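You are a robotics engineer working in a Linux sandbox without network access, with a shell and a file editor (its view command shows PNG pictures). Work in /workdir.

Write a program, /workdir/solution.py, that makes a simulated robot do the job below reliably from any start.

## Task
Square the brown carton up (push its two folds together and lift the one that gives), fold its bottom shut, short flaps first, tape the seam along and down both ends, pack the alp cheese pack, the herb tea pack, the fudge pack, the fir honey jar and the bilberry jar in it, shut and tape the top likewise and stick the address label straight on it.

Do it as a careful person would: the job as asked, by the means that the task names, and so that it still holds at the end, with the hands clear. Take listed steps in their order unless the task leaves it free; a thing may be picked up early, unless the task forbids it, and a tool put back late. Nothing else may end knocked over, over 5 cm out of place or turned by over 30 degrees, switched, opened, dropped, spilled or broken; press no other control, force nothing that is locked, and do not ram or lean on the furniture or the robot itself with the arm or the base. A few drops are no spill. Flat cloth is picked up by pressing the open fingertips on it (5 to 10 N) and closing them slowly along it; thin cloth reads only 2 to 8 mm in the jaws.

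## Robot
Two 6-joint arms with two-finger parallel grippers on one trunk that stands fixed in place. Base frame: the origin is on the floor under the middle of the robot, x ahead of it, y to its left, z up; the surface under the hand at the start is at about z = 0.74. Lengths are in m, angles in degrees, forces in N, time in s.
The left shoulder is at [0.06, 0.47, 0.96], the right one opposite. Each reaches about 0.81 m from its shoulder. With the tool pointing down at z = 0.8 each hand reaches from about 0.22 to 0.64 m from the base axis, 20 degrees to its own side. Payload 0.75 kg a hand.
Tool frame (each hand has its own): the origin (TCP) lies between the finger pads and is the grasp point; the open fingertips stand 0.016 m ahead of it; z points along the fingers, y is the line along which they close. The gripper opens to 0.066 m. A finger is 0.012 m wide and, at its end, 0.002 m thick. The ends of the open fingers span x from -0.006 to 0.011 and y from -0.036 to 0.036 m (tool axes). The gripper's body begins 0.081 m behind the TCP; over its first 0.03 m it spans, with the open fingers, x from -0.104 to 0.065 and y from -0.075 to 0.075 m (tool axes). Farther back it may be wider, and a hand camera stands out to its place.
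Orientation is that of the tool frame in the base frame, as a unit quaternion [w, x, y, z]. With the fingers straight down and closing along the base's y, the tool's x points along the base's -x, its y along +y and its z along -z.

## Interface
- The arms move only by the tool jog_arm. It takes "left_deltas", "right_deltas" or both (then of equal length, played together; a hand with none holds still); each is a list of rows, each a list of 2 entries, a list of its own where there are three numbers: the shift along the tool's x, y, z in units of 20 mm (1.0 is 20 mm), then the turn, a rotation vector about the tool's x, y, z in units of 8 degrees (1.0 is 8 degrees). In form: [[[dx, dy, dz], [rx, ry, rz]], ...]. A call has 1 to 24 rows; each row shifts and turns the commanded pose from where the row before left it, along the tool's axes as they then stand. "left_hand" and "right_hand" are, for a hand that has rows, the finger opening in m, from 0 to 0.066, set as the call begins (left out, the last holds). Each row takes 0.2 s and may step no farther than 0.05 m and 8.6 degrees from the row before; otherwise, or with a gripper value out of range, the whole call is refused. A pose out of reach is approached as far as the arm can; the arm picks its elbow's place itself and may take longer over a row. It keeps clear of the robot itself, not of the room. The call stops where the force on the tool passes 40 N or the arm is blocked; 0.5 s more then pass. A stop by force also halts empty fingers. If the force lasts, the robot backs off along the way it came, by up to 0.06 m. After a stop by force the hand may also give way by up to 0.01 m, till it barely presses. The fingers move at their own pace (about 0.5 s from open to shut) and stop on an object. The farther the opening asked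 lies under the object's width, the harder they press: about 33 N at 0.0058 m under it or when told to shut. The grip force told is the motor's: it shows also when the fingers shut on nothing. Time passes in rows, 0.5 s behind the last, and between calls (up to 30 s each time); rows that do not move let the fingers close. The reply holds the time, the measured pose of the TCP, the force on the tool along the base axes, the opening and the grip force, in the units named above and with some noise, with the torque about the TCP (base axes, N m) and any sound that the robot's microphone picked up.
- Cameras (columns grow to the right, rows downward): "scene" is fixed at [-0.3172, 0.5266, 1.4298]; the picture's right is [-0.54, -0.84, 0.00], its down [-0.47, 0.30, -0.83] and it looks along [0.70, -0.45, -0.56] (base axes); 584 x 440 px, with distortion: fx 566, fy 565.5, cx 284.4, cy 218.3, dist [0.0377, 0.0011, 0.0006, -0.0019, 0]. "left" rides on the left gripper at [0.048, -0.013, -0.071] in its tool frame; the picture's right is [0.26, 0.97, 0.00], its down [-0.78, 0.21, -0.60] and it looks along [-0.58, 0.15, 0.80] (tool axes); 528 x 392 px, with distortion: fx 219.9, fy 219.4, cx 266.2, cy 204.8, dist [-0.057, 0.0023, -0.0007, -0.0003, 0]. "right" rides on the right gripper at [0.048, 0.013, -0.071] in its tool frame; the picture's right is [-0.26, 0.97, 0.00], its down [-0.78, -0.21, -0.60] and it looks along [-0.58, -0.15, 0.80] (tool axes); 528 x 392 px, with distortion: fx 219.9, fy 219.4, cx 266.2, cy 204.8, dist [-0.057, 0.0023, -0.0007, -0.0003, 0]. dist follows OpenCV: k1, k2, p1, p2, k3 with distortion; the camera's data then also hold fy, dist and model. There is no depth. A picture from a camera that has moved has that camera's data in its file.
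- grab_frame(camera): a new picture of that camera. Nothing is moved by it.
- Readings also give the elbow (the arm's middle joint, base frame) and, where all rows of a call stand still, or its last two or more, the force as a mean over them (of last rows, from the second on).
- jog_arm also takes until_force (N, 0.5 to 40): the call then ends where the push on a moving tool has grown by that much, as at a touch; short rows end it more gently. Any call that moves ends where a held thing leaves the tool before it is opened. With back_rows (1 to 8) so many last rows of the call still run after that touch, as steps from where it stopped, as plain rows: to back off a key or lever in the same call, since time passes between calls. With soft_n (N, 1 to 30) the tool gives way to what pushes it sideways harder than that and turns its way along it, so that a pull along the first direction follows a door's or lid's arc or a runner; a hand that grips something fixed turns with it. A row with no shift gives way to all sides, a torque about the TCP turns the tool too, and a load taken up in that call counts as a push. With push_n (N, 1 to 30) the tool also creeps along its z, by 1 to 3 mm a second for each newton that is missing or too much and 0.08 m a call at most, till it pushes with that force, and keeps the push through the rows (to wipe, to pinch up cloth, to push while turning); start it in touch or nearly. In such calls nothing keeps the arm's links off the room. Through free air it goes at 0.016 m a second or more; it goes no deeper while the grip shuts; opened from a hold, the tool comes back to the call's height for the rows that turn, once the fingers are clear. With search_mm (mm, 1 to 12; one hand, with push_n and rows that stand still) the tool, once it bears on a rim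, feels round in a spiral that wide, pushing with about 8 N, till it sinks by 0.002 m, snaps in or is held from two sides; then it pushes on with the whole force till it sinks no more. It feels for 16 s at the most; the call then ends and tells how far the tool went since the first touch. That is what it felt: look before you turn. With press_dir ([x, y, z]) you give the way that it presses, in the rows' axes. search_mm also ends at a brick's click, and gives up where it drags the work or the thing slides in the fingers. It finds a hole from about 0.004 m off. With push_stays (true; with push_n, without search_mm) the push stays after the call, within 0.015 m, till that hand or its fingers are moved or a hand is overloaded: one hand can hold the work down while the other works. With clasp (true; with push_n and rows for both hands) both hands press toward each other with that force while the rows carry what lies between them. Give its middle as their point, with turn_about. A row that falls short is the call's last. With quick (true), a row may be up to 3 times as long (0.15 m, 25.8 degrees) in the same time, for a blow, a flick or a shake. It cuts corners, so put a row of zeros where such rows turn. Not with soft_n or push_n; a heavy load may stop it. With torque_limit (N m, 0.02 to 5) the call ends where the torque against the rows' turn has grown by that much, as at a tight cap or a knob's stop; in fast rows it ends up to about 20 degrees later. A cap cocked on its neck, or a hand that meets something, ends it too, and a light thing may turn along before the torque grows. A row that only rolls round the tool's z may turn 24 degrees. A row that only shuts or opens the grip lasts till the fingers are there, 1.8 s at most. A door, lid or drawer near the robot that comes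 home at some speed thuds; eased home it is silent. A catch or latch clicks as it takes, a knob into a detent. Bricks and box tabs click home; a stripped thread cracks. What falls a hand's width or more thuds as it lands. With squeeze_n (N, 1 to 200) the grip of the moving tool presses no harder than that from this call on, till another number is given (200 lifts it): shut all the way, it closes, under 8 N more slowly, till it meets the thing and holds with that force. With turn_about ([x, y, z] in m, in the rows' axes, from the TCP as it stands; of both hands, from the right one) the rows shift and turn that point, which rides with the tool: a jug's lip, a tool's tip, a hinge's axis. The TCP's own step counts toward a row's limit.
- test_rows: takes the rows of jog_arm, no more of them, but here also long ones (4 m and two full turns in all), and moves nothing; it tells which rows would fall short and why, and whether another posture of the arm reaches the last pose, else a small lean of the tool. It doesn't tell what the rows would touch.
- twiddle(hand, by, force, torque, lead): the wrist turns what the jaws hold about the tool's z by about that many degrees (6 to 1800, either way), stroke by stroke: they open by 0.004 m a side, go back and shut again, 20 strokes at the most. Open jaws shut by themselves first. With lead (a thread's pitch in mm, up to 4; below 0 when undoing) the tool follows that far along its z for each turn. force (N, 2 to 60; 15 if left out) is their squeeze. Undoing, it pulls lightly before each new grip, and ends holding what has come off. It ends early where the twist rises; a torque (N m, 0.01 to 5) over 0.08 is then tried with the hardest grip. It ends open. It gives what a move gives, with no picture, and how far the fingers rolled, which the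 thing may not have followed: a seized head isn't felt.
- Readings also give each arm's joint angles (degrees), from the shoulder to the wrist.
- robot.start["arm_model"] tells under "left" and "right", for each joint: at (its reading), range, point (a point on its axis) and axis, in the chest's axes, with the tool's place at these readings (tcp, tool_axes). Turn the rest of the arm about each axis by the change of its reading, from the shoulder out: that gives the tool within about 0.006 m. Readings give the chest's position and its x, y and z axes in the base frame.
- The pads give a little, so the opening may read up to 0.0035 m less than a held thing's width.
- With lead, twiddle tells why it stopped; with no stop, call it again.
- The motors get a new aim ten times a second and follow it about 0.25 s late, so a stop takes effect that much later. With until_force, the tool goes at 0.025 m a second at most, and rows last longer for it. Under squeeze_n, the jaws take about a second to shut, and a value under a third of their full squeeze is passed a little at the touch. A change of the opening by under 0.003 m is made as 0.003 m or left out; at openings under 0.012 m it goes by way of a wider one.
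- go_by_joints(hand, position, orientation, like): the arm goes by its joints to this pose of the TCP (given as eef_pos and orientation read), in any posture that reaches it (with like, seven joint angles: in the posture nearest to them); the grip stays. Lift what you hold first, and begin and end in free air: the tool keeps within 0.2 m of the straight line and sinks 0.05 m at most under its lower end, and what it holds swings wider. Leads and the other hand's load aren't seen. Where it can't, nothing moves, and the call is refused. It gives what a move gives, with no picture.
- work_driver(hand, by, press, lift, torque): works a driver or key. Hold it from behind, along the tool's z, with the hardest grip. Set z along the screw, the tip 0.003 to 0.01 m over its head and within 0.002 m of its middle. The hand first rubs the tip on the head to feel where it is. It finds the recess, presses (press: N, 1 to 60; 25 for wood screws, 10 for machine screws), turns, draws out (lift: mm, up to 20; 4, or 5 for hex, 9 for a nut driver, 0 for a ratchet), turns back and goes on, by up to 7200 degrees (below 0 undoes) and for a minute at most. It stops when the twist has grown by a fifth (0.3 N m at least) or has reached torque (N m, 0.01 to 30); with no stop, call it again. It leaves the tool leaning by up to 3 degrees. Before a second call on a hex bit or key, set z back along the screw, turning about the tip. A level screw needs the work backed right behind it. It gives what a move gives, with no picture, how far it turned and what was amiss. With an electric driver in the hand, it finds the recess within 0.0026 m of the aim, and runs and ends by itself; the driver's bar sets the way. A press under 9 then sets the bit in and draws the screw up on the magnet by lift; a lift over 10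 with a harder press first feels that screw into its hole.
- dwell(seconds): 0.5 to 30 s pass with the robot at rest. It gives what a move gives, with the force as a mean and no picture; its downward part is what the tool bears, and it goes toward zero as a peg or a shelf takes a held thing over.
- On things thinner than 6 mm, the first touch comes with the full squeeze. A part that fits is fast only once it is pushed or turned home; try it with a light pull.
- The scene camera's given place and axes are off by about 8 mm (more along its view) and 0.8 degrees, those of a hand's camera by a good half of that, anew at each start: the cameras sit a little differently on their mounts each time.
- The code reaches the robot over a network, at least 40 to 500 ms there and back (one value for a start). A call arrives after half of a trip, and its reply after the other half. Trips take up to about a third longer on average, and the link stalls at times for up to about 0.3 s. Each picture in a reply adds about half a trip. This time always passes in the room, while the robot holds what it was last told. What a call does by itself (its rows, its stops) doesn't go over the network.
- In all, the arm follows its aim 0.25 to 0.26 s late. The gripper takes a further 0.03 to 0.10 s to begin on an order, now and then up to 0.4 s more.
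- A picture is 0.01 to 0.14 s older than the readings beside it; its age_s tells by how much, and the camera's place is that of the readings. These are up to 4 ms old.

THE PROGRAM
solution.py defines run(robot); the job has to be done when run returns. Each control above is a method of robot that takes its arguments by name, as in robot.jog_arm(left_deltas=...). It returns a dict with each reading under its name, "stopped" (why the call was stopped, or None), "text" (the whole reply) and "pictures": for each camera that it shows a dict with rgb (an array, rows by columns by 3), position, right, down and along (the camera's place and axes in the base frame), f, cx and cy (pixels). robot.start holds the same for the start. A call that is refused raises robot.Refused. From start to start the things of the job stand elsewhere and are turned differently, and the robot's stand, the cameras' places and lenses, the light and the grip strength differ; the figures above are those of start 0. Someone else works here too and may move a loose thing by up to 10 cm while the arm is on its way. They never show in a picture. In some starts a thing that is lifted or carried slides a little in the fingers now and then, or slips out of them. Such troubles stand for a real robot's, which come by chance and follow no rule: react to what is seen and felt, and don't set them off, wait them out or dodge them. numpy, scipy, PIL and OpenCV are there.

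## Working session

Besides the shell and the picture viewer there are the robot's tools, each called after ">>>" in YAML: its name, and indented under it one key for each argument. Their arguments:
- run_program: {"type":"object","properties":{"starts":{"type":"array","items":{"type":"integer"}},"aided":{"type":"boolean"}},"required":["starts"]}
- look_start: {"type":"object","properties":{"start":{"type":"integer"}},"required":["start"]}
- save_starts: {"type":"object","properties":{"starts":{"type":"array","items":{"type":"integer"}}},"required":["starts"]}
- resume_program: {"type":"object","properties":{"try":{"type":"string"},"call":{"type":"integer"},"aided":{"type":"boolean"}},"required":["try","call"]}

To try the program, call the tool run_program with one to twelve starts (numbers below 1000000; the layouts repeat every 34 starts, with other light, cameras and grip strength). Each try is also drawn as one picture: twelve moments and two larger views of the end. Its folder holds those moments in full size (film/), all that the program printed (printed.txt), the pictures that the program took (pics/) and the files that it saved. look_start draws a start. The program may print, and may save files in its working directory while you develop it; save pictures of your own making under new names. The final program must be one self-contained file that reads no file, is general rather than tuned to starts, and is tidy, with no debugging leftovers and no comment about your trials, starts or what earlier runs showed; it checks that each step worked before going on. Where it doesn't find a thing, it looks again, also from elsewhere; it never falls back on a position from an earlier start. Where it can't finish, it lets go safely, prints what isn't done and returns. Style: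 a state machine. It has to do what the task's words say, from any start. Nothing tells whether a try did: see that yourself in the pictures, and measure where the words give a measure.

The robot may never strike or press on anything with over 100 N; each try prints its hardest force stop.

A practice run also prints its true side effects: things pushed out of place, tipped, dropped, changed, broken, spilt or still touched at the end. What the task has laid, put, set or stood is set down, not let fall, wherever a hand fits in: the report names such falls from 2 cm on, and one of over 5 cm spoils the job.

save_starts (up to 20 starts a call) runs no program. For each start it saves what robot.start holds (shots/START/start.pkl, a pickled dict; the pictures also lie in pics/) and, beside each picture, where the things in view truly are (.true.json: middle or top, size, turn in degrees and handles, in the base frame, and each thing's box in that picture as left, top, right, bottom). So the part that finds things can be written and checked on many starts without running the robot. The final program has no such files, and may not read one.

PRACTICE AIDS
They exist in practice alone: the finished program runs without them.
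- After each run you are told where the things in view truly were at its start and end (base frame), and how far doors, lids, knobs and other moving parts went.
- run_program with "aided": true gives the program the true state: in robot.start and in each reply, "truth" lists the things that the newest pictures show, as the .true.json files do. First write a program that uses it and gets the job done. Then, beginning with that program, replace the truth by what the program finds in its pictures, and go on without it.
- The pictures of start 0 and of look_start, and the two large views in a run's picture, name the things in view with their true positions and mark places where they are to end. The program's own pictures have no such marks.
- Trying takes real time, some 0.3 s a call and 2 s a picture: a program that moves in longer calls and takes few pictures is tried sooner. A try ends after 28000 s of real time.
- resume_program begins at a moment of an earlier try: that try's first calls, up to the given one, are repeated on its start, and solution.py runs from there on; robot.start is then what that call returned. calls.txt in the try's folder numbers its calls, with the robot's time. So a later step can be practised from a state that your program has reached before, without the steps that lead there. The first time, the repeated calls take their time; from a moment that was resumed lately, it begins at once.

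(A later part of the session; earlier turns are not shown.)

```bash
cd /workdir; cat src/p2_eye.py src/p3_things.py
```

```text
# ---------------------------------------------------------------- seeing

# Colours as ranges of log(R/G), log(B/G) and log(G), each measured from the colour of the table.
COLOURS = {
    "table": ((-0.1, -0.1, -1.5), (0.11, 0.1, 0.8)),
    "card": ((0.3, -2.5, -1.6), (1.25, 0.05, 1.2)),
    "yellow": ((0.12, -3, -1.2), (0.6, -0.3, 1.5)),
    "red": ((0.52, -0.16, -2), (3, 0.5, 1)),
    "orange": ((0.53, -3, -2), (3, -0.17, 1)),
    "green": ((-1, -1, -1.5), (0.1, -0.08, 1)),
    "white": ((0.1, 0, 0.08), (0.42, 0.45, 2)),
}


class Camera:
    def __init__(self, name, arm=None):
        self.name, self.arm = name, arm
        self.correction = np.zeros(6)       # how it sits off its given place: a shift and a rotation vector
        self.table_colour = np.zeros(3)


def nudge(error):
    return pose(error[:3], rotation(error[3:]))


class View:
    """An undistorted picture, where it was taken from, and which parts of it the arms hide."""

    def __init__(self, camera, picture, arms, gaps):
        self.camera = camera
        self.focus = vec(picture["f"], picture.get("fy", picture["f"]))
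        self.centre = vec(picture["cx"], picture["cy"])
        matrix = np.eye(3)
        matrix[[0, 1], [0, 1]], matrix[:2, 2] = self.focus, self.centre
        self.rgb = cv2.undistort(np.ascontiguousarray(picture["rgb"]), matrix, vec(*picture.get("dist", [0] * 5)))
        self.mount = pose(picture["position"], Rotation.from_matrix(
            np.column_stack([picture["right"], picture["down"], picture["along"]])).as_matrix())
        if camera.arm:
            self.read = camera.arm.read
            self.mount = np.linalg.inv(camera.arm.tool(self.read)) @ self.mount
        hidden = cv2.dilate((self.rgb.max(2) == 0).astype(np.uint8), np.ones((3, 3)))
        for arm, gap in zip(arms, gaps):
            self.blank_out(hidden, arm, gap)
        self.open = (hidden == 0).astype(np.float32)
        self.maps = {}

    def blank_out(self, hidden, arm, gap):
        if arm is self.camera.arm:
            for side in (-1, 1):
                outline = [(a * width, side * (gap / 2 + y), z) for z, width, thick in FINGER_OUTLINE
                           for a in (-1, 1) for y in (-0.003, thick)]
                local = within(self.mount, outline)
                local[:, 2] = np.maximum(local[:, 2], 0.004)
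                cv2.fillConvexPoly(hidden, cv2.convexHull(self.pixels(local).astype(np.int32)), 1)
            return
        centres, radii = arm.balls(arm.read + arm.offsets, gap, NO_LOAD)
        for point, radius in zip(within(self.frame(), centres[0]), radii + 0.012):
            if point[2] > 0.03:
                size = self.focus[0] * radius * np.linalg.norm(point) / point[2] ** 2
                cv2.circle(hidden, self.pixels(point).astype(int).tolist(), int(min(size, 300)), 1, -1)

    def frame(self, offsets=None, correction=None):
        camera = self.camera
        placed = self.mount @ nudge(camera.correction if correction is None else correction)
        if camera.arm:
            return camera.arm.tool(self.read + (camera.arm.offsets if offsets is None else offsets)) @ placed
        return placed

    def pixels(self, local):
        return local[..., :2] / np.maximum(local[..., 2:], 1e-3) * self.focus + self.centre

    def rays(self, pixels):
        return np.column_stack([(pixels - self.centre) / self.focus, np.ones(len(pixels))])

    @staticmethod
    def sample(image, pixels):
        return map_coordinates(image, [pixels[..., 1], pixels[..., 0]], order=1)

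    def tones(self):
        logs = np.log(cv2.GaussianBlur(self.rgb.astype(np.float32), (0, 0), 0.7) + 4)
        red, green, blue = np.moveaxis(logs, 2, 0)
        return np.dstack([red - green, blue - green, green]) - self.camera.table_colour.astype(np.float32)

    def likeness(self, colour):
        """How well each pixel fits a named colour, from 0 to 1."""
        if colour == "anything" and colour not in self.maps:
            self.maps[colour] = cv2.morphologyEx(1 - self.likeness("table"), cv2.MORPH_CLOSE, np.ones((5, 5)))
        if colour not in self.maps:
            low, high = np.array(COLOURS[colour], np.float32)
            tones = self.tones()
            inside = np.minimum(tones - low, high - tones) / np.array([0.12, 0.12, 0.3], np.float32)
            self.maps[colour] = np.clip(inside.min(2) + 0.5, 0, 1)
        return self.maps[colour]

    def seen(self, colour, points):
        """The likeness at points in the room, and whether each of them is in plain view."""
        local = within(self.frame(), points)
        pixels = self.pixels(local)
        return self.sample(self.likeness(colour), pixels), (self.sample(self.open, pixels) > 0.9) & (local[..., 2] > 0.03)


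FINGER_OUTLINE = [(0.019, 0.011, 0.005), (-0.04, 0.032, 0.028), (-0.058, 0.034, 0.03)]


def balance(camera, views):
    """Learns the colour of the table in a camera's pictures, against which all other colours are judged."""
    camera.table_colour = np.zeros(3)
    tones = np.concatenate([view.tones()[view.open > 0][::7] for view in views if view.camera is camera])
    camera.table_colour = np.median(tones[(tones[:, 0] + tones[:, 1] < -0.28) & (tones[:, 2] > 3.7)], 0)


# A shape is an array of parallelograms, each given by a corner and the two sides that leave it.

def placed(frame, shape):
    moved = shape @ frame[:3, :3].T
    moved[:, 0] += frame[:3, 3]
    return moved


def plate(low, high):
    """A level rectangle at the height of high."""
    return np.array([[(low[0], low[1], high[2]), (high[0] - low[0], 0, 0), (0, high[1] - low[1], 0)]], float)


def cuboid(low, high):
    low, sides = vec(*low), np.diag(vec(*high) - low)
    return np.array([(low + far * sides[k], sides[k - 1], sides[k - 2]) for k in range(3) for far in (0, 1)])


def disc(x, y, z, radius):
    rim = np.array([(x, y, z) + radius * 1.013 * heading(a) for a in np.arange(17) * 22.5])
    return np.array([(rim[k], rim[k + 1] - rim[k], rim[k + 9] - rim[k]) for k in range(8)])


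def cylinder(radius, low, high):
    rim = np.array([radius * 1.013 * heading(a) + low * Z for a in np.arange(17) * 22.5])
    return np.concatenate([disc(0, 0, high, radius), [(a, b - a, (high - low) * Z) for a, b in zip(rim, rim[1:])]])


def first_hit(shape, rays):
    """The depth at which each ray from the origin first meets a shape."""
    corner, a, b = shape[:, 0], shape[:, 1], shape[:, 2]
    normal = np.cross(a, b)
    scale = (normal * normal).sum(1, keepdims=True)
    depth = (corner * normal).sum(1) / (rays @ normal.T + 1e-15)
    hit = depth > 0
    for dual in np.cross(b, normal) / scale, np.cross(normal, a) / scale:
        hit &= np.abs(depth * (rays @ dual.T) - (corner * dual).sum(1) - 0.5) <= 0.5
    return np.where(hit, depth, np.inf).min(1)


def rim_marks(shape, spacing):
    """Marks along the sides of all faces: the face, and the weights of its corner and sides for place and way."""
    faces, places, ways = [], [], []
    for face, sides in enumerate(np.linalg.norm(shape[:, 1:], axis=2)):
        for k, far in itertools.product((0, 1), (0, 1)):
            count = int(sides[k] / spacing) + 1
            weights = np.ones((count, 3))
            weights[:, 1 + k], weights[:, 2 - k] = (np.arange(count) + 0.5) / count, far
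            faces += [face] * count
            places.append(weights)
            ways += [np.eye(3)[1 + k]] * count
    return np.array(faces), np.vstack(places), np.array(ways)


def edges_in_sight(view, frame, shape, marks, hiders=(), creases=False):
    """The marks on a shape's outline (and creases): their numbers, their places before the camera, their
    outward normals in the picture, and which of them are on the outline."""
    faces, places, ways = marks
    shape = placed(np.linalg.inv(frame), shape)
    local = np.einsum("nk,nkj->nj", places, shape[faces])
    pixels = view.pixels(local)
    way = view.pixels(local + 0.001 * unit(np.einsum("nk,nkj->nj", ways, shape[faces]))) - pixels
    index = np.flatnonzero((local[:, 2] > 0.04)
                           & (np.linalg.norm(way, axis=1) > 0.0003 * view.focus[0] / np.abs(local[:, 2])))
    depth, pixels, normals = local[index, 2], pixels[index], unit(way[index])[:, ::-1] * (1, -1)
    ahead, behind = (np.isfinite(first_hit(shape, view.rays(pixels + k * normals))) for k in (0.7, -0.7))
    normals[ahead] *= -1
    outline = ahead != behind
    keep = outline & np.isinf(first_hit(shape, view.rays(pixels + 3.5 * normals)))
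    if creases:
        keep |= ahead & behind & (first_hit(shape, view.rays(pixels)) > depth - 0.008)
    if len(hiders):
        nearer = [first_hit(placed(np.linalg.inv(frame), hiders), view.rays(pixels + k * normals)) for k in (-3, 3)]
        keep &= np.minimum(*nearer) > depth
    return index[keep], local[index[keep]], normals[keep], outline[keep]


def outline_score(views, colour, shape, shifts):
    """For each of several shifts of a shape, how well the colour lies inside its outline and not outside."""
    score = 0
    for view in views:
        frame = view.frame()
        _, local, normals, _ = edges_in_sight(view, frame, shape, rim_marks(shape, 0.025))
        points, outward = carry(frame, local) + shifts[:, None], normals @ frame[:3, :2].T
        (inner, inner_clear), (outer, outer_clear) = (view.seen(colour, points + k * outward) for k in (-0.012, 0.012))
        score = score + ((1.3 * inner - outer - 0.3) * inner_clear * outer_clear).sum(1)
    return score


def find_edges(view, frame, shape, marks, colour, reach, hiders, creases):
    """Pairs the marks in view with edges in a picture.

    Returns their numbers, their normals, how far out each one's edge lies, the trust in that, and which are outline.
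    """
    index, local, normals, outline = edges_in_sight(view, frame, shape, marks, hiders, creases)
    keep = view.sample(view.open, view.pixels(local)) > 0.9
    index, depth, pixels, normals, outline = (a[keep] for a in (index, local[:, 2], view.pixels(local), normals, outline))
    if not len(index):
        return index, normals, np.zeros(0), np.zeros(0), outline
    span = int(np.clip(reach * view.focus[0] / np.median(depth), 3, 45))
    steps = np.arange(-span - 3, span + 4)
    lines = pixels[:, None] + steps[:, None] * normals[:, None]
    like, clear = view.sample(view.likeness(colour), lines), view.sample(view.open, lines) > 0.9
    rgb = np.stack([view.sample(view.rgb[..., k].astype(np.float32), lines) for k in range(3)], -1) + 10
    slope = np.linalg.norm(rgb[:, 2:] - rgb[:, :-2], axis=2) / np.linalg.norm(rgb[:, 1:-1], axis=2)
    inner, outer = (like[:, :-6] + like[:, 1:-5]) / 2, (like[:, 5:-1] + like[:, 6:]) / 2
    strength = np.minimum(slope[:, 2:-2] / 0.15, 1)
    trust = np.where(outline[:, None], np.maximum(inner - outer, 0) * np.sqrt(strength), 0.6 * strength * inner * outer)
    trust *= clear[:, :-6] & clear[:, 6:] & (slope[:, 2:-2] >= np.maximum(slope[:, 1:-3], slope[:, 3:-1]))
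    best = np.argmax(trust * (1 - 0.5 * (steps[3:-3] / span) ** 2) * (1 + slope[:, 2:-2]), 1)
    rows = np.arange(len(index))
    before, peak, after = (slope[rows, best + k] for k in (1, 2, 3))
    offsets = steps[best + 3] + np.clip(0.5 * (after - before) / (2 * peak - before - after + 1e-6), -0.5, 0.5)
    return index, normals, offsets, np.where(trust[rows, best] > 0.25, trust[rows, best], 0), outline


@dataclass
class Fit:
    values: np.ndarray
    spread: np.ndarray      # the standard deviation of each value
    support: float          # the share of the outline in view that lies on an edge
    marks: int              # how many marks of the outline are in view


SLACK = vec(0.002, 0.002, 0.002, 0.35, 0.35, 0.35)


def fit(views, model, colour, start, spread, reach=0.03, spacing=0.008, hiders=(), creases=False, place=None):
    """Finds the values for which the shape model(values) best matches the edges in some views.

    start and spread are what is known beforehand, and reach is how far off the shape may be at first.
    place(view, values) gives the cameras' poses where those are sought too. Each view may also slip a little.
    """
    values, spread = vec(*start), vec(*spread)
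    slips = np.zeros((len(views), 6))
    marks = faces, places, _ = rim_marks(model(values), spacing)
    for span in np.r_[np.geomspace(reach, 0.003, 3 + int(reach / 0.008)), 0.003]:
        trials = values + np.vstack([np.zeros(len(values)), np.diag(spread * 0.01)])
        shapes = np.array([model(trial) for trial in trials])
        stiffness, pull = np.eye(len(values)), (start - values) / spread
        found, outline_marks, updates = 0, 0, []
        for view, slip in zip(views, slips):
            frames = np.array([place(view, trial) for trial in trials] if place else [view.frame()]) @ nudge(slip)
            index, normals, offsets, trust, outline = find_edges(view, frames[0], shapes[0], marks, colour, span,
                                                                 hiders, creases and span < 0.012)
            points = np.einsum("nk,tnkj->tnj", places[index], shapes[:, faces[index]])
            local = (points - frames[:, None, :3, 3]) @ frames[:, :3, :3]
            local = np.concatenate([local, [within(nudge(step), local[0]) for step in np.diag(SLACK * 0.01)]])
            pixels = view.pixels(local)
            slopes = ((pixels[1:] - pixels[0]) * normals).sum(2) / 0.01
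            tolerance = np.maximum(0.4 * span * view.focus[0] / local[0, :, 2], 0.8)
            weights = trust / (1 + (offsets / tolerance) ** 2) ** 2 / (2 * tolerance ** 2)
            normal, right = (slopes * weights) @ slopes.T, (slopes * weights) @ offsets
            own = np.linalg.inv(normal[-6:, -6:] + np.eye(6))
            coupling, own_pull = normal[:-6, -6:], right[-6:] - slip / SLACK
            stiffness += normal[:-6, :-6] - coupling @ own @ coupling.T
            pull += right[:-6] - coupling @ own @ own_pull
            updates.append((own, coupling, own_pull))
            found += (outline & (trust > 0) & (np.abs(offsets) < 2)).sum()
            outline_marks += outline.sum()
        step = np.linalg.solve(stiffness, pull)
        values = values + step * spread
        slips += [own @ (own_pull - step @ coupling) * SLACK for own, coupling, own_pull in updates]
    return Fit(values, np.sqrt(np.diag(np.linalg.inv(stiffness))) * spread, found / (outline_marks + 10), outline_marks)


CELL = 0.005
GRID = np.stack(np.meshgrid(np.arange(0.05, 0.86, CELL), np.arange(-0.8, 0.8, CELL), 0, indexing="ij"), -1)[:, :, 0]
EVERYWHERE = np.ones(GRID.shape[:2], bool)


def plan_view(views, colour, height, region=EVERYWHERE):
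    """The likeness to a colour over cells of a level grid, as all views that see each cell agree on it."""
    points = GRID[region] + height * Z
    total, count = 0, 0
    for view in views:
        like, clear = view.seen(colour, points)
        weight = clear * unit(points - view.frame()[:3, 3])[:, 2] ** 4
        total, count = total + weight * like, count + weight
    plan = np.zeros(region.shape, np.float32)
    plan[region] = total / (count + 0.02)
    return plan


def spot(views, colour, outline, shape, yaws, border, region=EVERYWHERE):
    """Where a shape's footprint best covers a colour with none of it around: x, y, yaw and a score up to 1."""
    corners = shape[:, None, 0] + vec((0, 0), (1, 0), (1, 1), (0, 1)) @ shape[:, 1:]
    size = int((np.linalg.norm(corners[..., :2], axis=-1).max() + border) / CELL) + 1
    cells = cv2.dilate(np.uint8(region), np.ones((2 * size + 1,) * 2)) > 0
    tinted, solid = (plan_view(views, name, TABLE + shape[:, 0, 2].max(), cells) for name in (colour, outline))
    like = np.minimum(cv2.dilate(tinted, np.ones((5, 5))), solid)
    best = np.zeros(4)
    for yaw in yaws:
        inside = np.zeros((2 * size + 1,) * 2, np.uint8)
        for face in (corners @ spin(Z, yaw).T)[..., 1::-1] / CELL + size:
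            cv2.fillConvexPoly(inside, np.round(face).astype(np.int32), 1)
        around = cv2.dilate(inside, np.ones((3, 3)), iterations=int(border / CELL)) - inside
        kernel = (inside / inside.sum() - around / around.sum()).astype(np.float32)
        score = cv2.filter2D(like, -1, kernel, borderType=cv2.BORDER_CONSTANT) * region
        cell = np.unravel_index(score.argmax(), score.shape)
        if score[cell] > best[3]:
            best = vec(*GRID[cell][:2], yaw, score[cell])
    return best


def on_table(x, y, yaw):
    return pose((x, y, TABLE), spin(Z, yaw))


# ---------------------------------------------------------------- the things

HALF_LENGTH, HALF_WIDTH, FLAP, BOARD = 0.12175, 0.08675, 0.086, 0.0035
HINGES = vec(0.052, 0.056, 0.052, 0.056)        # from the middle of the walls: end, side, end, side


def panels(starts, ends, upper, lower):
    """The outer faces of four walls, anticlockwise round z, then of their upper and their lower flaps."""
    along = ends - starts
    outward = np.cross(unit(along), Z)
    faces = [(starts + BOARD / 2 * outward - HINGES[:, None] * Z, along, 2 * HINGES[:, None] * Z)]
    for up, angles in (Z, upper[:, None]), (-Z, lower[:, None]):
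        normal = cos(angles) * outward + sin(angles) * up
        faces.append((starts + 0.003 * unit(along) + HINGES[:, None] * up + BOARD / 2 * normal,
                      along - 0.006 * unit(along), FLAP * (cos(angles) * up - sin(angles) * outward)))
    return np.concatenate([np.stack(face, 1) for face in faces])


@dataclass
class Carton:
    """The opened carton. Its frame lies in the middle of the walls, with x along the seam and z out of one end.

    The flaps at that end, folded in by the angles in upper, are those at +x, +y, -x and -y.
    """
    frame: np.ndarray
    shear: float = 90.0
    upper: np.ndarray = field(default_factory=lambda: np.zeros(4))
    lower: np.ndarray = field(default_factory=lambda: np.zeros(4))

    @property
    def corners(self):
        return vec((1,), (1,), (-1,), (-1,)) * HALF_LENGTH * X + vec((-1,), (1,), (1,), (-1,)) * HALF_WIDTH * heading(self.shear)

    @property
    def shape(self):
        return placed(self.frame, panels(self.corners, np.roll(self.corners, -1, 0), self.upper, self.lower))

    @property
    def blocks(self):
        half = vec(HALF_LENGTH + HALF_WIDTH * abs(cos(self.shear)), HALF_WIDTH, HINGES[1]) + BOARD / 2
        return [Block(self.frame, half)] + self.panel_blocks[4:]

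    @property
    def panel_blocks(self):
        return [Block(pose(corner + (a + b) / 2, axes_from(np.cross(a, b), b)),
                      vec(np.linalg.norm(a), np.linalg.norm(b), BOARD) / 2) for corner, a, b in self.shape]

    def outward(self, flap):
        return self.frame[:3, :3] @ heading(90 * flap)

    def normal(self, flap, angle):
        """Straight out of the outer face of one of the upper flaps, when that is folded by an angle."""
        return cos(angle) * self.outward(flap) + sin(angle) * self.frame[:3, 2]

    def on_flap(self, flap, angle, radius, along=0.0, off=0.0):
        """A point over a flap's middle plane: radius from its crease, along the crease (x or y) and off the plane."""
        hinge = heading(90 * flap) * (HALF_LENGTH, HALF_WIDTH, 0) + HINGES[flap] * Z + along * (X if flap % 2 else Y)
        return carry(self.frame, hinge) + radius * self.normal(flap, angle + 90) + off * self.normal(flap, angle)

    def sought(self, views):
        """The carton shifted and turned to where its outline best shows in some views."""
        patch = vec(*itertools.product(*[np.arange(-2, 3) * 0.016] * 2, [0]))
        best, most = self, -np.inf
        for x, y, turn in itertools.product((-0.08, 0, 0.08), (-0.08, 0, 0.08), range(-40, 41, 8)):
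            frame = pose(self.frame[:3, 3] + (x, y, 0), spin(Z, turn) @ self.frame[:3, :3])
            scores = outline_score(views, "card", replace(self, frame=frame).shape, patch)
            if scores.max() > most:
                best, most = replace(self, frame=shifted(frame, patch[scores.argmax()])), scores.max()
        return best

    def found(self, views, hiders, shift, turn, shear, flaps):
        """The carton as it shows in some views, given how far each of its measures may be off, and the fit."""
        def model(values):
            rise = self.frame[2, 1] * HALF_WIDTH * (sin(self.shear + values[3]) - sin(self.shear))
            frame = pose(self.frame[:3, 3] + (*values[:2], rise), spin(Z, values[2]) @ self.frame[:3, :3])
            return Carton(frame, self.shear + values[3], self.upper + values[4:], self.lower)

        spread = np.maximum(np.r_[shift, shift, turn, shear, np.zeros(4) + flaps], 1e-4)
        result = fit(views, lambda values: model(values).shape, "card", np.zeros(8), spread,
                     max(2 * shift, 0.02), 0.008, hiders, creases=True)
        return model(result.values), result


# The carton's axes when it lies with its bottom toward the robot.
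LYING = np.column_stack([-Y, Z, -X])
FOLD = 0.205                # from the middle of the flat carton to either fold
FLAT = placed(pose(axes=LYING), panels(
    vec((0.035, 0.0022, 0), (0.205, 0.0123, 0), (-0.035, 0.0118, 0), (-0.205, 0.0018, 0)),
    vec((0.205, 0.0082, 0), (-0.035, 0.0123, 0), (-0.205, 0.0058, 0), (0.035, 0.0018, 0)), np.zeros(4), np.zeros(4)))


def lying(place, shear):
    return on_table(*place) @ pose((BOARD / 2 + HALF_WIDTH * sin(shear)) * Z, LYING)


def calibrate(views, cameras, guess):
    """Finds the flat carton, and with it the errors of the arms' readings and of the cameras' places."""
    def share(camera, values):
        first = 3 + 12 * cameras.index(camera)
        return values[first:first + 6], values[first + 6:first + 12]

    spread = [0.03, 0.03, 5]
    for camera in cameras:
        spread += [3] * 6 + [0.003] * 3 + [0.4] * 3 if camera.arm else [1e-3] * 6 + [0.006] * 3 + [0.6] * 3
    result = fit(views, lambda values: placed(on_table(*values[:3]), FLAT), "card",
                 np.r_[guess, np.zeros(12 * len(cameras))], spread, reach=0.06,
                 place=lambda view, values: view.frame(*share(view.camera, values)))
    for camera in cameras:
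        offsets, camera.correction = share(camera, result.values)
        if camera.arm:
            camera.arm.offsets = offsets
    return result



@dataclass(eq=False)
class Thing:
    """Something that stands on the table: how it looks, how big it is and where it was last seen."""
    name: str
    colour: str
    face: np.ndarray        # the level part of it that has this colour
    shape: np.ndarray
    low: np.ndarray         # two corners of a cuboid round it
    high: np.ndarray
    yaws: range
    outline: str = "anything"
    parts: tuple = ()       # smaller cuboids that fit it better
    place: np.ndarray = None

    @property
    def frame(self):
        return on_table(*self.place)

    @property
    def block(self):
        return Block.spanning(self.low, self.high, self.frame)

    @property
    def blocks(self):
        return [Block.spanning(low, high, self.frame) for low, high in self.parts] or [self.block]

    def moved(self, move):
        """Its place after a shift, and a turn about its middle."""
        middle = (self.low + self.high) / 2
        return self.place + move + (spin(Z, self.place[2]) - spin(Z, self.place[2] + move[2])) @ middle

    def find(self, views, region, hiders=()):
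        """Looks for the thing over some cells of the grid and keeps its place. Tells whether it was found."""
        best = 0.35
        for _ in range(3):
            *guess, score = spot(views, self.colour, self.outline, self.face, self.yaws, 0.015, region)
            if score < 0.15 or best > 0.55:
                break
            result = fit(views, lambda values: placed(on_table(*values), self.shape), self.outline, guess,
                         (0.015, 0.015, 15 if len(self.yaws) > 1 else 1e-3), 0.012, 0.005, hiders)
            if result.support > best:
                best, self.place, self.last = result.support, result.values, (score, result.support)
            region = region & ~near(vec(*guess), 0.04)
        return best > 0.35


def pack(name, colour, length, width, height):
    low, high = vec(-length / 2, -width / 2, 0), vec(length / 2, width / 2, height)
    return Thing(name, colour, plate(low, high), cuboid(low, high), low, high, range(-90, 90, 10))


def jar(name, colour):
    return Thing(name, colour, disc(0, 0, 0.049, 0.025), cylinder(0.0255, 0.004, 0.049),
                 vec(-0.026, -0.026, 0), vec(0.026, 0.026, 0.049), range(1))


def goods():
    return [pack("herb tea pack", "green", 0.09, 0.05, 0.045), pack("alp cheese pack", "yellow", 0.085, 0.052, 0.042),
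            pack("fudge pack", "red", 0.08, 0.048, 0.032), jar("fir honey jar", "yellow"), jar("bilberry jar", "white")]


# The tape gun's frame has its origin on the side plate at the nose, z along the roller and x from the handle to the nose.
ROLL, ROLLER, ROLLER_RADIUS = vec(-0.112, 0.061, 0), vec(-0.006, 0.001, 0.029), 0.012
GUN = np.concatenate([
    cuboid((-0.294, 0.0235, 0.012), (-0.165, 0.0445, 0.046)),
    placed(pose(ROLL), cylinder(0.0545, 0.004, 0.054)), placed(pose(ROLL), disc(0, 0, 0.004, 0.0545)),
    placed(pose(ROLLER), cylinder(ROLLER_RADIUS, -0.026, 0.027)), disc(*ROLLER[:2], 0.002, ROLLER_RADIUS),
    [((-0.06, 0.075, 0.005), (0.043, -0.08, 0), (0, 0, 0.048)),                 # the tape on its way to the roller
     ((-0.186, 0.075, 0.002), (0.106, 0, 0), (0, -0.058, 0)),                   # the side plate
     ((-0.003, 0.01, 0.002), (-0.077, 0.065, 0), (-0.1, 0, 0)),
     ((-0.186, 0.017, 0.002), (0.18, -0.02, 0), (0, 0.013, 0))]])
GUN_PARTS = (((-0.296, 0.022, 0), (-0.165, 0.047, 0.047)), ((-0.167, 0.01, 0), (-0.057, 0.095, 0.058)),
             ((-0.146, 0.005, 0), (-0.078, 0.116, 0.058)), ((-0.08, -0.015, 0), (0.015, 0.045, 0.058)))


def tape_gun():
    face = np.concatenate([plate((-0.294, 0.023), (-0.165, 0.045, 0.05)), disc(*ROLL[:2], 0.05, 0.048)])
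    return Thing("tape gun", "red", face, GUN, vec(-0.296, -0.015, 0), vec(0.015, 0.117, 0.058), range(-60, 61, 4),
                 parts=GUN_PARTS)


# The label's frame has x along the label, from its free end toward the feeder's back.
FEEDER = 0.075
LABEL = plate((-0.057, -0.038), (0.057, 0.038, 0))


def address_label():
    face = placed(pose(FEEDER * Z), LABEL)
    return Thing("address label", "white", face, face, vec(-0.035, -0.062, 0), vec(0.087, 0.062, FEEDER),
                 range(-60, 61, 6), "white")


def near(point, radius):
    """The cells of the grid round a point."""
    return np.linalg.norm(GRID[..., :2] - point[:2], axis=-1) < radius


def table_edge(views):
    """How far ahead the table begins."""
    table = plan_view(views, "table", TABLE)[:, np.abs(GRID[0, :, 1]) < 0.55] > 0.5
    return np.percentile(GRID[np.argmax(table[:, table.any(0)], 0), 0, 0], 25)


def leaflet_block(views, beyond):
    """The room that the leaflet takes up at the back of the table, found from the white along its foot."""
    white = (plan_view(views, "white", TABLE + 0.005) > 0.5) & (GRID[..., 0] > beyond) & (np.abs(GRID[..., 1]) < 0.45)
    cells = GRID[cv2.morphologyEx(white.astype(np.uint8), cv2.MORPH_OPEN, np.ones((1, 17))) > 0]
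    foot = cells[:, 0].min() if len(cells) else GRID[-1, 0, 0]
    return Block.spanning((0, -0.36, -0.1), (0.2, 0.36, 0.31), pose((foot - 0.01, 0, TABLE), spin(Y, 22)))
```

```bash
cd /workdir; cat src/p4_cell.py; cat src/p9_job.py src/dev.py exp/j.py exp/r.py
```

```text
# ---------------------------------------------------------------- the workplace

# Joint angles from which either hand's camera looks over its half of the table.
SURVEY = vec((90, 14, 128, -104, 63, -80), (81, -3, 118, -69, 50, -117), (73, 2, 128, -50, 52, 11),
             (70, 0, 114, -16, 56, 21), (15, 0, 106, 6, 97, 0), (11, 2, 107, -22, 80, -89),
             (25, 38, 62, 15, 105, -79), (38, 29, 54, 31, 87, 115), (14, 25, 84, 57, 78, 101),
             (8, 25, 107, 83, 65, 94), (0, 19, 83, 33, 86, 72))
UNSEEN = [Block.spanning((-1, -1, 0), (1, 1, 0.85)), Block.spanning((0.57, -0.35, 0), (1, 0.35, 0.95)),
          Block.spanning((0.63, -0.35, 0), (1, 0.35, 1.07))]
RESTING = vec(15, -15, 110, 0, 85, 15)


class Cell:
    """The robot and what it knows about the things on its table."""

    def __init__(self, robot):
        self.robot = robot
        self.body = Body(robot)
        self.left, self.right = self.arms = self.body.arms
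        self.cameras = {name: Camera(name, arm) for name, arm in
                        (("left", self.left), ("right", self.right), ("scene", None))}
        self.goods, self.gun, self.label = goods(), tape_gun(), address_label()
        self.loose = []             # the things that stand on the table
        self.fixed = UNSEEN
        self.edge = self.flat = self.carton = None
        self.held = None            # the tape gun's frame in that of the right hand, while that holds it

    def blocks(self, *but, carton=True):
        """What the arms have to keep clear of."""
        things = [block for thing in self.loose if thing not in but for block in thing.blocks]
        if carton and self.carton:
            things += self.carton.blocks
        elif carton and self.flat is not None:
            things.append(Block.spanning((-0.142, -0.205, 0), (0.142, 0.205, 0.013), on_table(*self.flat)))
        return self.fixed + things

    def hiders(self, *but):
        shapes = [placed(thing.frame, cuboid(thing.low, thing.high) if thing is self.label else thing.shape)
                  for thing in self.loose if thing not in but]
        if self.held is not None and self.gun not in but:
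            shapes.append(placed(self.right.where @ self.held, GUN))
        return np.concatenate(shapes) if shapes else ()

    def travel(self, goals, gaps=None, **options):
        self.body.travel(goals, self.blocks(), gaps, **options)

    def snap(self, *names):
        gaps = [self.body.opening(arm) for arm in self.arms]
        return [View(self.cameras[name], self.robot.grab_frame(camera=name)["pictures"][name], self.arms, gaps)
                for name in names]

    def rate(self, arm, ways, blocks, gap=None, touching=True, other=None):
        """For ways (lists of tool poses): a cost that grows as reach or room run short, and their joint angles."""
        ways = np.asarray(ways)
        q, margins = arm.joints(ways.reshape(-1, 4, 4))
        q, margins = q.reshape(len(ways), -1, 6), margins.reshape(len(ways), -1).min(1)
        swing = np.abs(np.diff(q, axis=1, prepend=q[:, :1])).max((1, 2))
        fine = (margins > 0) & (swing < 60)
        room = np.full(len(ways), -1.0)
        if fine.any():
            room[fine] = arm.clearance(q[fine].reshape(-1, 6), blocks, other, gap, touching).reshape(fine.sum(), -1).min(1)
        costs = np.maximum(1 - margins / 12, 0) ** 2 + 2 * np.maximum(1 - room / 0.016, 0) ** 2
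        return np.where(fine & (room > -0.004), costs, np.inf), q

    def ranked(self, arm, way, options, blocks, dislike=lambda *option: 0, **conditions):
        """The options for which the arm can follow way(*option), the easiest first: cost, option, joint angles."""
        options = list(options)
        costs, q = self.rate(arm, [way(*option) for option in options], blocks, **conditions)
        costs += [dislike(*option) for option in options] + 0.3 * np.linalg.norm((q[:, 0] - arm.aim) * JOINT_LEVER, axis=1)
        if not np.isfinite(costs.min()):
            raise Trouble(f"the {arm.name} arm has no way to get there")
        return [(costs[k], options[k], q[k]) for k in np.argsort(costs) if np.isfinite(costs[k])]

    def choose(self, *arguments, **conditions):
        return self.ranked(*arguments, **conditions)[0][1]

    def choose_pair(self, lefts, rights, gap, dislike):
        """Of the ranked options of both arms, the easiest two with which they keep clear of each other."""
        pairs = sorted(((a[0] + b[0] + dislike(a[1], b[1]), a, b) for a in lefts[:60] for b in rights[:60]),
                       key=lambda pair: pair[0])
        best, least = None, np.inf
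        for cost, left, right in pairs:
            if cost > least:
                break
            apart = self.left.apart(left[2], self.right.balls(right[2], gap), gap).min()
            cost += 3 * max(1 - apart / 0.03, 0) ** 2
            if apart > 0.005 and cost < least:
                best, least = {self.left: left[1], self.right: right[1]}, cost
        if not best:
            raise Trouble("the hands would be in each other's way")
        say(best.values(), round(least, 2))
        return best

    def vantage(self, arm, point, distance, azimuths, elevations=(40, 50, 60), other=None):
        """A tool pose from which the hand's camera sees a point, clear of its own fingers."""
        eye, sight = vec(0.048, 0.013 * arm.mirror, -0.071), axes_from(vec(-0.25, -0.065 * arm.mirror, 0.97), Y)

        def way(toward, elevation, roll, farther):
            ray = -cos(elevation) * heading(toward) - sin(elevation) * Z
            axes = axes_from(ray, heading(toward + 90)) @ spin(Z, roll) @ sight.T
            return [pose(point - distance * farther * ray - axes @ eye, axes)]

        options = itertools.product(azimuths, elevations, range(0, 360, 45), (1, 1.2))
        return way(*self.choose(arm, way, options, self.blocks(), lambda *option: option[3] / 2,
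                                gap=OPEN, touching=False, other=other))[0]

    def look(self, point, distance, azimuths, **options):
        """Pictures of a point from the scene camera and from the hands given, each from one of its azimuths."""
        goals, other = {}, None
        for arm in self.arms:
            if arm not in azimuths:
                other = arm.balls(arm.aim)
        for arm, choices in azimuths.items():
            goals[arm] = self.vantage(arm, point, distance, choices, other=other, **options)
            other = arm.balls(arm.joints(goals[arm])[0], OPEN)
        self.travel(goals, {arm: OPEN for arm in goals})
        return self.snap(*(arm.name for arm in goals), "scene")

    def look_round(self, point, distance=0.33):
        sides = {self.left: range(60, 141, 20), self.right: range(-140, -59, 20)}
        return self.look(point, distance, {arm: sides[arm] for arm in self.arms if not len(arm.load)})

    def survey(self):
        """Looks over the whole table, learns the errors of arms and cameras, and finds everything."""
        views = []
        for k, q in enumerate(SURVEY):
            self.travel({arm: q for arm in self.arms}, {arm: OPEN for arm in self.arms})
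            views += self.snap("left", "right", *["scene"] * (k == 5))
        for camera in self.cameras.values():
            balance(camera, views)
        *guess, score = spot(views, "card", "card", FLAT, range(-50, 51, 5), 0.03)
        result = calibrate(views, list(self.cameras.values()), guess)
        if score < 0.3 or result.support < 0.4:
            raise Trouble("the flat carton was not found")
        for arm in self.arms:
            arm.aim = arm.read + arm.offsets
        self.flat, self.edge = result.values[:3], table_edge(views)
        leaflet = leaflet_block(views, self.flat[0] + 0.1)
        self.loose = []
        for thing in self.goods + [self.gun, self.label]:
            free = (GRID[..., 0] > self.edge) & (leaflet.distance(GRID + TABLE * Z) > 0.01)
            for block in self.blocks()[len(self.fixed):]:
                free &= block.distance(GRID + (TABLE + 0.005) * Z) > 0.012
            side = np.sign(GRID[..., 1] - self.flat[1]) == (-1 if thing is self.gun or thing is self.label else 1)
            if not (thing.find(views, free & side) or thing.find(views, free)):
                raise Trouble(f"the {thing.name} was not found")
            self.loose.append(thing)
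        self.fixed = [leaflet]

    def find_lying(self):
        """Finds the carton as it lies on one of its walls, flat or opened by any angle."""
        centre = self.carton.frame[:3, 3] if self.carton else on_table(*self.flat)[:3, 3]
        views, best = self.look_round(centre, 0.36), 0.42
        for shear in ([self.carton.shear] if self.carton else []) + [0, 20, 45, 70]:
            if shear:
                guess = Carton(lying((*centre[:2], self.flat[2]), shear), shear).sought(views)
                carton, result = guess.found(views, self.hiders(), 0.015, 6, 8, 1)
                carton, result = carton.found(views, self.hiders(), 0.008, 3, 4, 1)
                middle = carry(carton.frame, (FOLD - 0.12 - HALF_WIDTH * cos(carton.shear)) * X)
                flat = vec(*middle[:2], azimuth(-carton.frame[:3, 2]))
            else:
                *guess, _ = spot(views, "card", "card", FLAT, self.flat[2] + np.arange(-40, 41, 5), 0.03, near(centre, 0.25))
                result = fit(views, lambda values: placed(on_table(*values), FLAT), "card", guess, (0.02, 0.02, 5), 0.025,
                             hiders=self.hiders())
                carton, flat = None, result.values
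                say('flat', flat, round(result.support, 2))
            if result.support > best:
                best, self.carton, self.flat = result.support, carton, flat
            if best > 0.6:
                break
        if best == 0.42:
            raise Trouble("the carton was not found")

    def find_carton(self, views, shift=0.015, turn=6, shear=3, flaps=3):
        """Brings what is known of the opened carton up to date, given how far it may be off."""
        fits = [self.carton.found(views, self.hiders(), shift, turn, shear, flaps)]
        for wide in True, False:
            carton, result = max(fits, key=lambda pair: pair[1].support)
            if result.support < 0.65:
                fits.append((self.carton.sought(views) if wide else carton).found(views, self.hiders(), 0.015, 6, shear, flaps))
        carton, result = max(fits, key=lambda pair: pair[1].support)
        if result.support < 0.42:
            raise Trouble("the carton does not show where it should be")
        self.carton = carton

    def confirm(self, name, shape, colour, *but):
        """Checks, from where the hands are, that a thing still is where it was seen."""
        result = fit(self.snap("left", "right", "scene"), lambda values: placed(pose((*values, 0)), shape), colour,
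                     (0, 0), (0.003, 0.003), 0.012, hiders=self.hiders(*but))
        say('confirm', name, result.values, round(result.support, 2), result.marks)
        if result.marks > 20 and result.support < 0.3:
            raise Trouble(f"the {name} has been moved")

    def find_thing(self, thing, distance=0.22, arm=None):
        """Takes a close look at a thing, and a wider one if it has been moved."""
        arm = arm or (self.left if thing.place[1] > 0 else self.right)
        for radius, farther in (0.02, 1), (0.14, 1.5), (0.3, 1.7):
            centre = thing.block.frame[:3, 3]
            toward = azimuth(arm.shoulder - centre)
            views = self.look(centre, distance * farther, {arm: toward + vec(-40, 0, 40)}, elevations=(65, 80))
            if farther > 1:
                views += self.look(centre, distance * farther, {arm: toward + vec(-100, 100)})
            region = near(thing.place, radius) & (GRID[..., 0] > self.edge)
            for other in self.loose:
                if other is not thing and other.colour == thing.colour:
                    region &= other.block.distance(GRID + (TABLE + 0.01) * Z) > 0
            if thing.find(views[:1] if farther == 1 else views, region, self.hiders(thing)):
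                return self.find_thing(thing, distance, arm) if farther > 1 else None
        raise Trouble(f"the {thing.name} was not found")

    def confirm_carton(self):
        self.confirm("carton", self.carton.shape if self.carton else placed(on_table(*self.flat), FLAT), "card")

    def confirm_thing(self, thing):
        self.confirm(thing.name, placed(thing.frame, thing.shape), thing.outline, thing)

    def approach(self, goals, gaps, backs, check=None, step=0.015):
        """Travels to points short of the goals by the given shifts, makes a last check, then goes straight in."""
        self.travel({arm: shifted(goal, backs[arm]) for arm, goal in goals.items()}, gaps)
        if check:
            check()
        self.body.trim(*goals, tolerance=0.003)
        self.body.move(goals, step=step)


# ---------------------------------------------------------------- the state machine

class Job(Shut):
    STATES = ["survey", "make_room", "square", "true_up", "stand_up", "fold_short_flaps", "fold_long_flaps", "tape", "return_gun"]

    def __init__(self, robot):
        super().__init__(robot)
        self.state = self.STATES[0]

    def step(self):
        following = getattr(self, self.state)()
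        self.state = following or (self.STATES + ["done"])[self.STATES.index(self.state) + 1]

# ================================================================ development wrapper
import pickle, time, traceback, io, os
np.set_printoptions(precision=3, suppress=True, linewidth=200)
class Tap:
    def __init__(s, robot):
        s.robot, s.start, s.Refused, s.n, s.truth, s.shots, s.last, s.fresh = robot, robot.start, robot.Refused, 0, {}, [], robot.start, []
        s.keep(robot.start)
    def keep(s, r):
        if 'truth' in r: s.fresh = r['truth']
        for t in r.get('truth') or []: s.truth[t['name']] = dict(t, n=s.n)
        if 'left_eef_pos' in r: s.last = r
    def __getattr__(s, name):
        f = getattr(s.robot, name)
        def call(**k):
            r = f(**k); s.n += 1; s.keep(r)
            if 'left_eef_pos' in r: LOG.append(dict(n=s.n, t=r['time'], truth=r.get('truth'), stopped=r['stopped'], heard=r.get('heard'), text=r['text'][:600] if any('reach' in x for x in r) else '', **{h: dict(pos=r[h+'_eef_pos'], quat=r[h+'_orientation'], q=r[h+'_joint angles'], F=r[h+'_contact_force'], gap=r[h+'_finger_gap'], aim=a.aim.copy(), off=a.offsets.copy(), push=a.push.copy()) for h, a in zip(('left','right'), BODY[0].arms)}))
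            if r.get('heard') and VERBOSE: print('      heard', s.n, r['heard'])
            if name == 'grab_frame':
                b = BODY[0]
                s.shots.append(dict(n=s.n, cam=k['camera'], truth=r.get('truth'), read=[a.read.copy() for a in b.arms], gap=[b.opening(a) for a in b.arms], load=[a.load for a in b.arms], offsets=[a.offsets.copy() for a in b.arms]))
            return r
        return call
class Dump(pickle.Pickler):
    def persistent_id(s, o):
        if isinstance(o, Tap): return 'tap'
        if isinstance(o, type) and globals().get(o.__name__) is o and o.__module__ == Tap.__module__: return o.__name__
class Load(pickle.Unpickler):
    def persistent_load(s, name): return TAP[0] if name == 'tap' else globals()[name]
TAP, BODY, LOG, VERBOSE = [], [], [], False
_init = Body.__init__
def _body(s, robot): BODY[:] = [s]; _init(s, robot)
Body.__init__ = _body
def run(robot):
    TAP[:] = [Tap(robot)]; t0 = time.time()
    try: main(TAP[0])
    except Exception as e: print('EXC', repr(e)[:300], [(f.name, f.lineno) for f in traceback.extract_tb(e.__traceback__)][2:])
    pickle.dump(TAP[0].shots, open('shots.pkl', 'wb')); pickle.dump(LOG, open('log.pkl', 'wb')); print(f'calls {TAP[0].n} real {time.time()-t0:.0f}s cpu {time.process_time():.0f}s'); print(' ' * 6000)

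def say(*a): print(f'[{TAP[0].n} {BODY[0].reply["time"]:.0f}s]',' '.join(' '.join(map(str,a)).split()).replace('[ ','[').replace('. ',' ').replace('.]',']'))
def wall(): return ([t['now'] for t in TAP[0].fresh if t['name'] in('brown carton left wall','brown carton right wall')]+[None])[0]
def true_box():
    T={t['name'][13:]:t for t in TAP[0].fresh or [] if t['name'].startswith('brown carton')}
    V={'back bottom flap':(-.056,0,.08675),'front bottom flap':(-.056,0,-.08675),'back top flap':(.056,0,.08675),'front top flap':(.056,0,-.08675),
       'left bottom flap':(-.052,.12175,0),'right bottom flap':(-.052,-.12175,0),'left top flap':(.052,.12175,0),'right top flap':(.052,-.12175,0)}
    a=[(V[k],T[k]['pivot']) for k in V if k in T]
    if len(a)<3: return 'unseen'
    m=np.array([x[0] for x in a]); w=np.array([x[1] for x in a]); R=Rotation.align_vectors(w-w.mean(0),m-m.mean(0))[0].as_matrix(); c=w.mean(0)-R@m.mean(0)
    ax=[t['axis'] for k,t in T.items() if k[:4] in('back','fron') and 'flap' in k]
    return f"{c} az {wrap(azimuth(vec(*ax[0]))-90,180)+90 if ax else 0:.0f} up {R[2,0]:.2f} "+' '.join(f"{k[0]}{k.split()[1][0].upper()}{t['now']:.0f}" for k,t in sorted(T.items()) if 'now' in t and abs(t['now'])>1.5)
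_found=Carton.found
def found(s,views,*a):
    c,r=_found(s,views,*a); say('  box',c.frame[:3,3],f'az {wrap(azimuth(c.frame[:3,0])-90,180)+90:.0f} sh {c.shear:.0f}',c.upper.round(),f'sup {r.support:.2f}','| true',true_box())
    FITS.append(dict(n=TAP[0].n,k=len(views),frame=c.frame,shear=c.shear,upper=c.upper.copy(),lower=c.lower,before=(s.frame,s.shear,s.upper.copy()),args=a)); return c,r
Carton.found=found; FITS=[]
_find=Thing.find
def find(s,views,*a):
    ok=_find(s,views,*a); t=TAP[0].truth.get(s.name if 'gun' not in s.name else 'red tape gun')
    if len(views)<10 or not ok: say('  thing',s.name,ok and s.place,ok and np.round(s.last,2),t and (t['centre'],t.get('yaw')))
    return ok
Thing.find=find
def drive(robot,resume=None,until='done',state=None):
    if resume:
        robot.n=resume[1]; job=Load(open(f'/workdir/runs/{resume[0]}/snap_{resume[1]}.pkl','rb')).load(); BODY[:]=[job.body]
        if state: job.state=state
    else: job=Job(robot)
    try:
        while job.state not in(until,'done'):
            Dump(open(f'snap_{robot.n}.pkl','wb')).dump(job); say(job.state); job.step()
        Dump(open(f'snap_{robot.n}.pkl','wb')).dump(job); say('end')
    finally:
        pickle.dump(dict(fits=FITS,offsets=[a.offsets for a in job.arms],cams=[(c.correction,c.table_colour) for c in job.cameras.values()]),open('extra.pkl','wb'))
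    return job
def true_carton(job):
    T={t['name'][13:]:t for t in TAP[0].fresh or [] if t['name'].startswith('brown carton')}
    V={'back bottom flap':(-.056,0,.08675),'front bottom flap':(-.056,0,-.08675),'back top flap':(.056,0,.08675),'front top flap':(.056,0,-.08675),
       'left bottom flap':(-.052,.12175,0),'right bottom flap':(-.052,-.12175,0),'left top flap':(.052,.12175,0),'right top flap':(.052,-.12175,0)}
    P={'':(0,0,-.08675),'back wall':(0,0,.08675),'left wall':(0,.12175,0),'right wall':(0,-.12175,0)}
    a=[(V[k],T[k]['pivot']) for k in V if k in T]+[(P[k],T[k]['centre']) for k in P if k in T]
    if len(a)<3: return None
    m=np.array([x[0] for x in a]); w=np.array([x[1] for x in a]); R=Rotation.align_vectors(w-w.mean(0),m-m.mean(0))[0].as_matrix(); c=w.mean(0)-R@m.mean(0)
    x=R[:,1]*np.sign(R[:,1]@job.carton.frame[:3,0]); z=R[:,0]*np.sign(R[:,0]@job.carton.frame[:3,2])
    return pose(c,np.column_stack([x,np.cross(z,x),z]))
def true_gun_frame(job):
    t=[t for t in TAP[0].fresh or [] if t['name']=='red tape gun']
    if not t: return None
    t=t[0]; c=vec(*t['centre']); v=c-vec(*t['handles'][0]); y=-job.right.where[:3,1]
    R=Rotation.align_vectors([unit(v),y],[unit(vec(0.094,0.0163,0)),Y],weights=[10,1])[0].as_matrix()
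    return pose(c-R@vec(-0.141,0.051,0.029),R)
def true_gun(job):
    G,C=true_gun_frame(job),true_carton(job)
    if G is None or C is None: return 'unseen'
    b=within(job.carton.frame,carry(job.right.where@job.held,ROLLER))-TOP*Z
    fl=[round(t['now']) for t in TAP[0].fresh if 'flap' in t['name'] and t['name'][13:17] in('back','fron') and ('top' if job.packed else 'bottom') in t['name']]
    return f"true {((within(C,carry(G,ROLLER))-TOP*Z)*1000).round()} own {(b*1000).round()} axis {(C[:3,:3].T@G[:3,2]).round(2)} box {(C[:3,3]*1000).round()} {azimuth(C[:3,0]):.0f} up {C[2,2]:.3f} {fl} F {(job.body.force(job.right)@C[:3,:3]).round()} {(job.body.force(job.left)@C[:3,:3]).round()} {job.body.reply.get('heard') or ''}"
def mark(job): Dump(open(f'snap_{TAP[0].n}.pkl','wb')).dump(job); say('mark')
def main(robot): drive(robot)
def main(robot):
    j=drive(robot,('058_start4',164),until='return_gun'); c=j.carton; wall=END+ROLLER_RADIUS
    for g in 58,50,42,34:
        j.roll([(wall,-0.06,g)],(-3,0),0.005)
        if 'snap' in str(LOG[-1]['heard']): break
    for a,z,g in (0.01,-0.06,40),(0.03,-0.06,45),(0.05,-0.06,45),(0.07,-0.05,45),(0.07,0,45),(0.06,0.05,40),(-0.03,0.08,30),(-0.12,0.09,20): j.roll([(wall+a,z,g)],(0,0),0.008)
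    j.lift_left(); j.return_gun()
    j.look(carry(c.frame,(0.12,0,0.02)),0.25,{j.left:(100,120,140)},elevations=(20,30,40))
    j.look(carry(c.frame,(-0.12,0,0.02)),0.25,{j.right:(-100,-80,-60)},elevations=(20,30,40))
```

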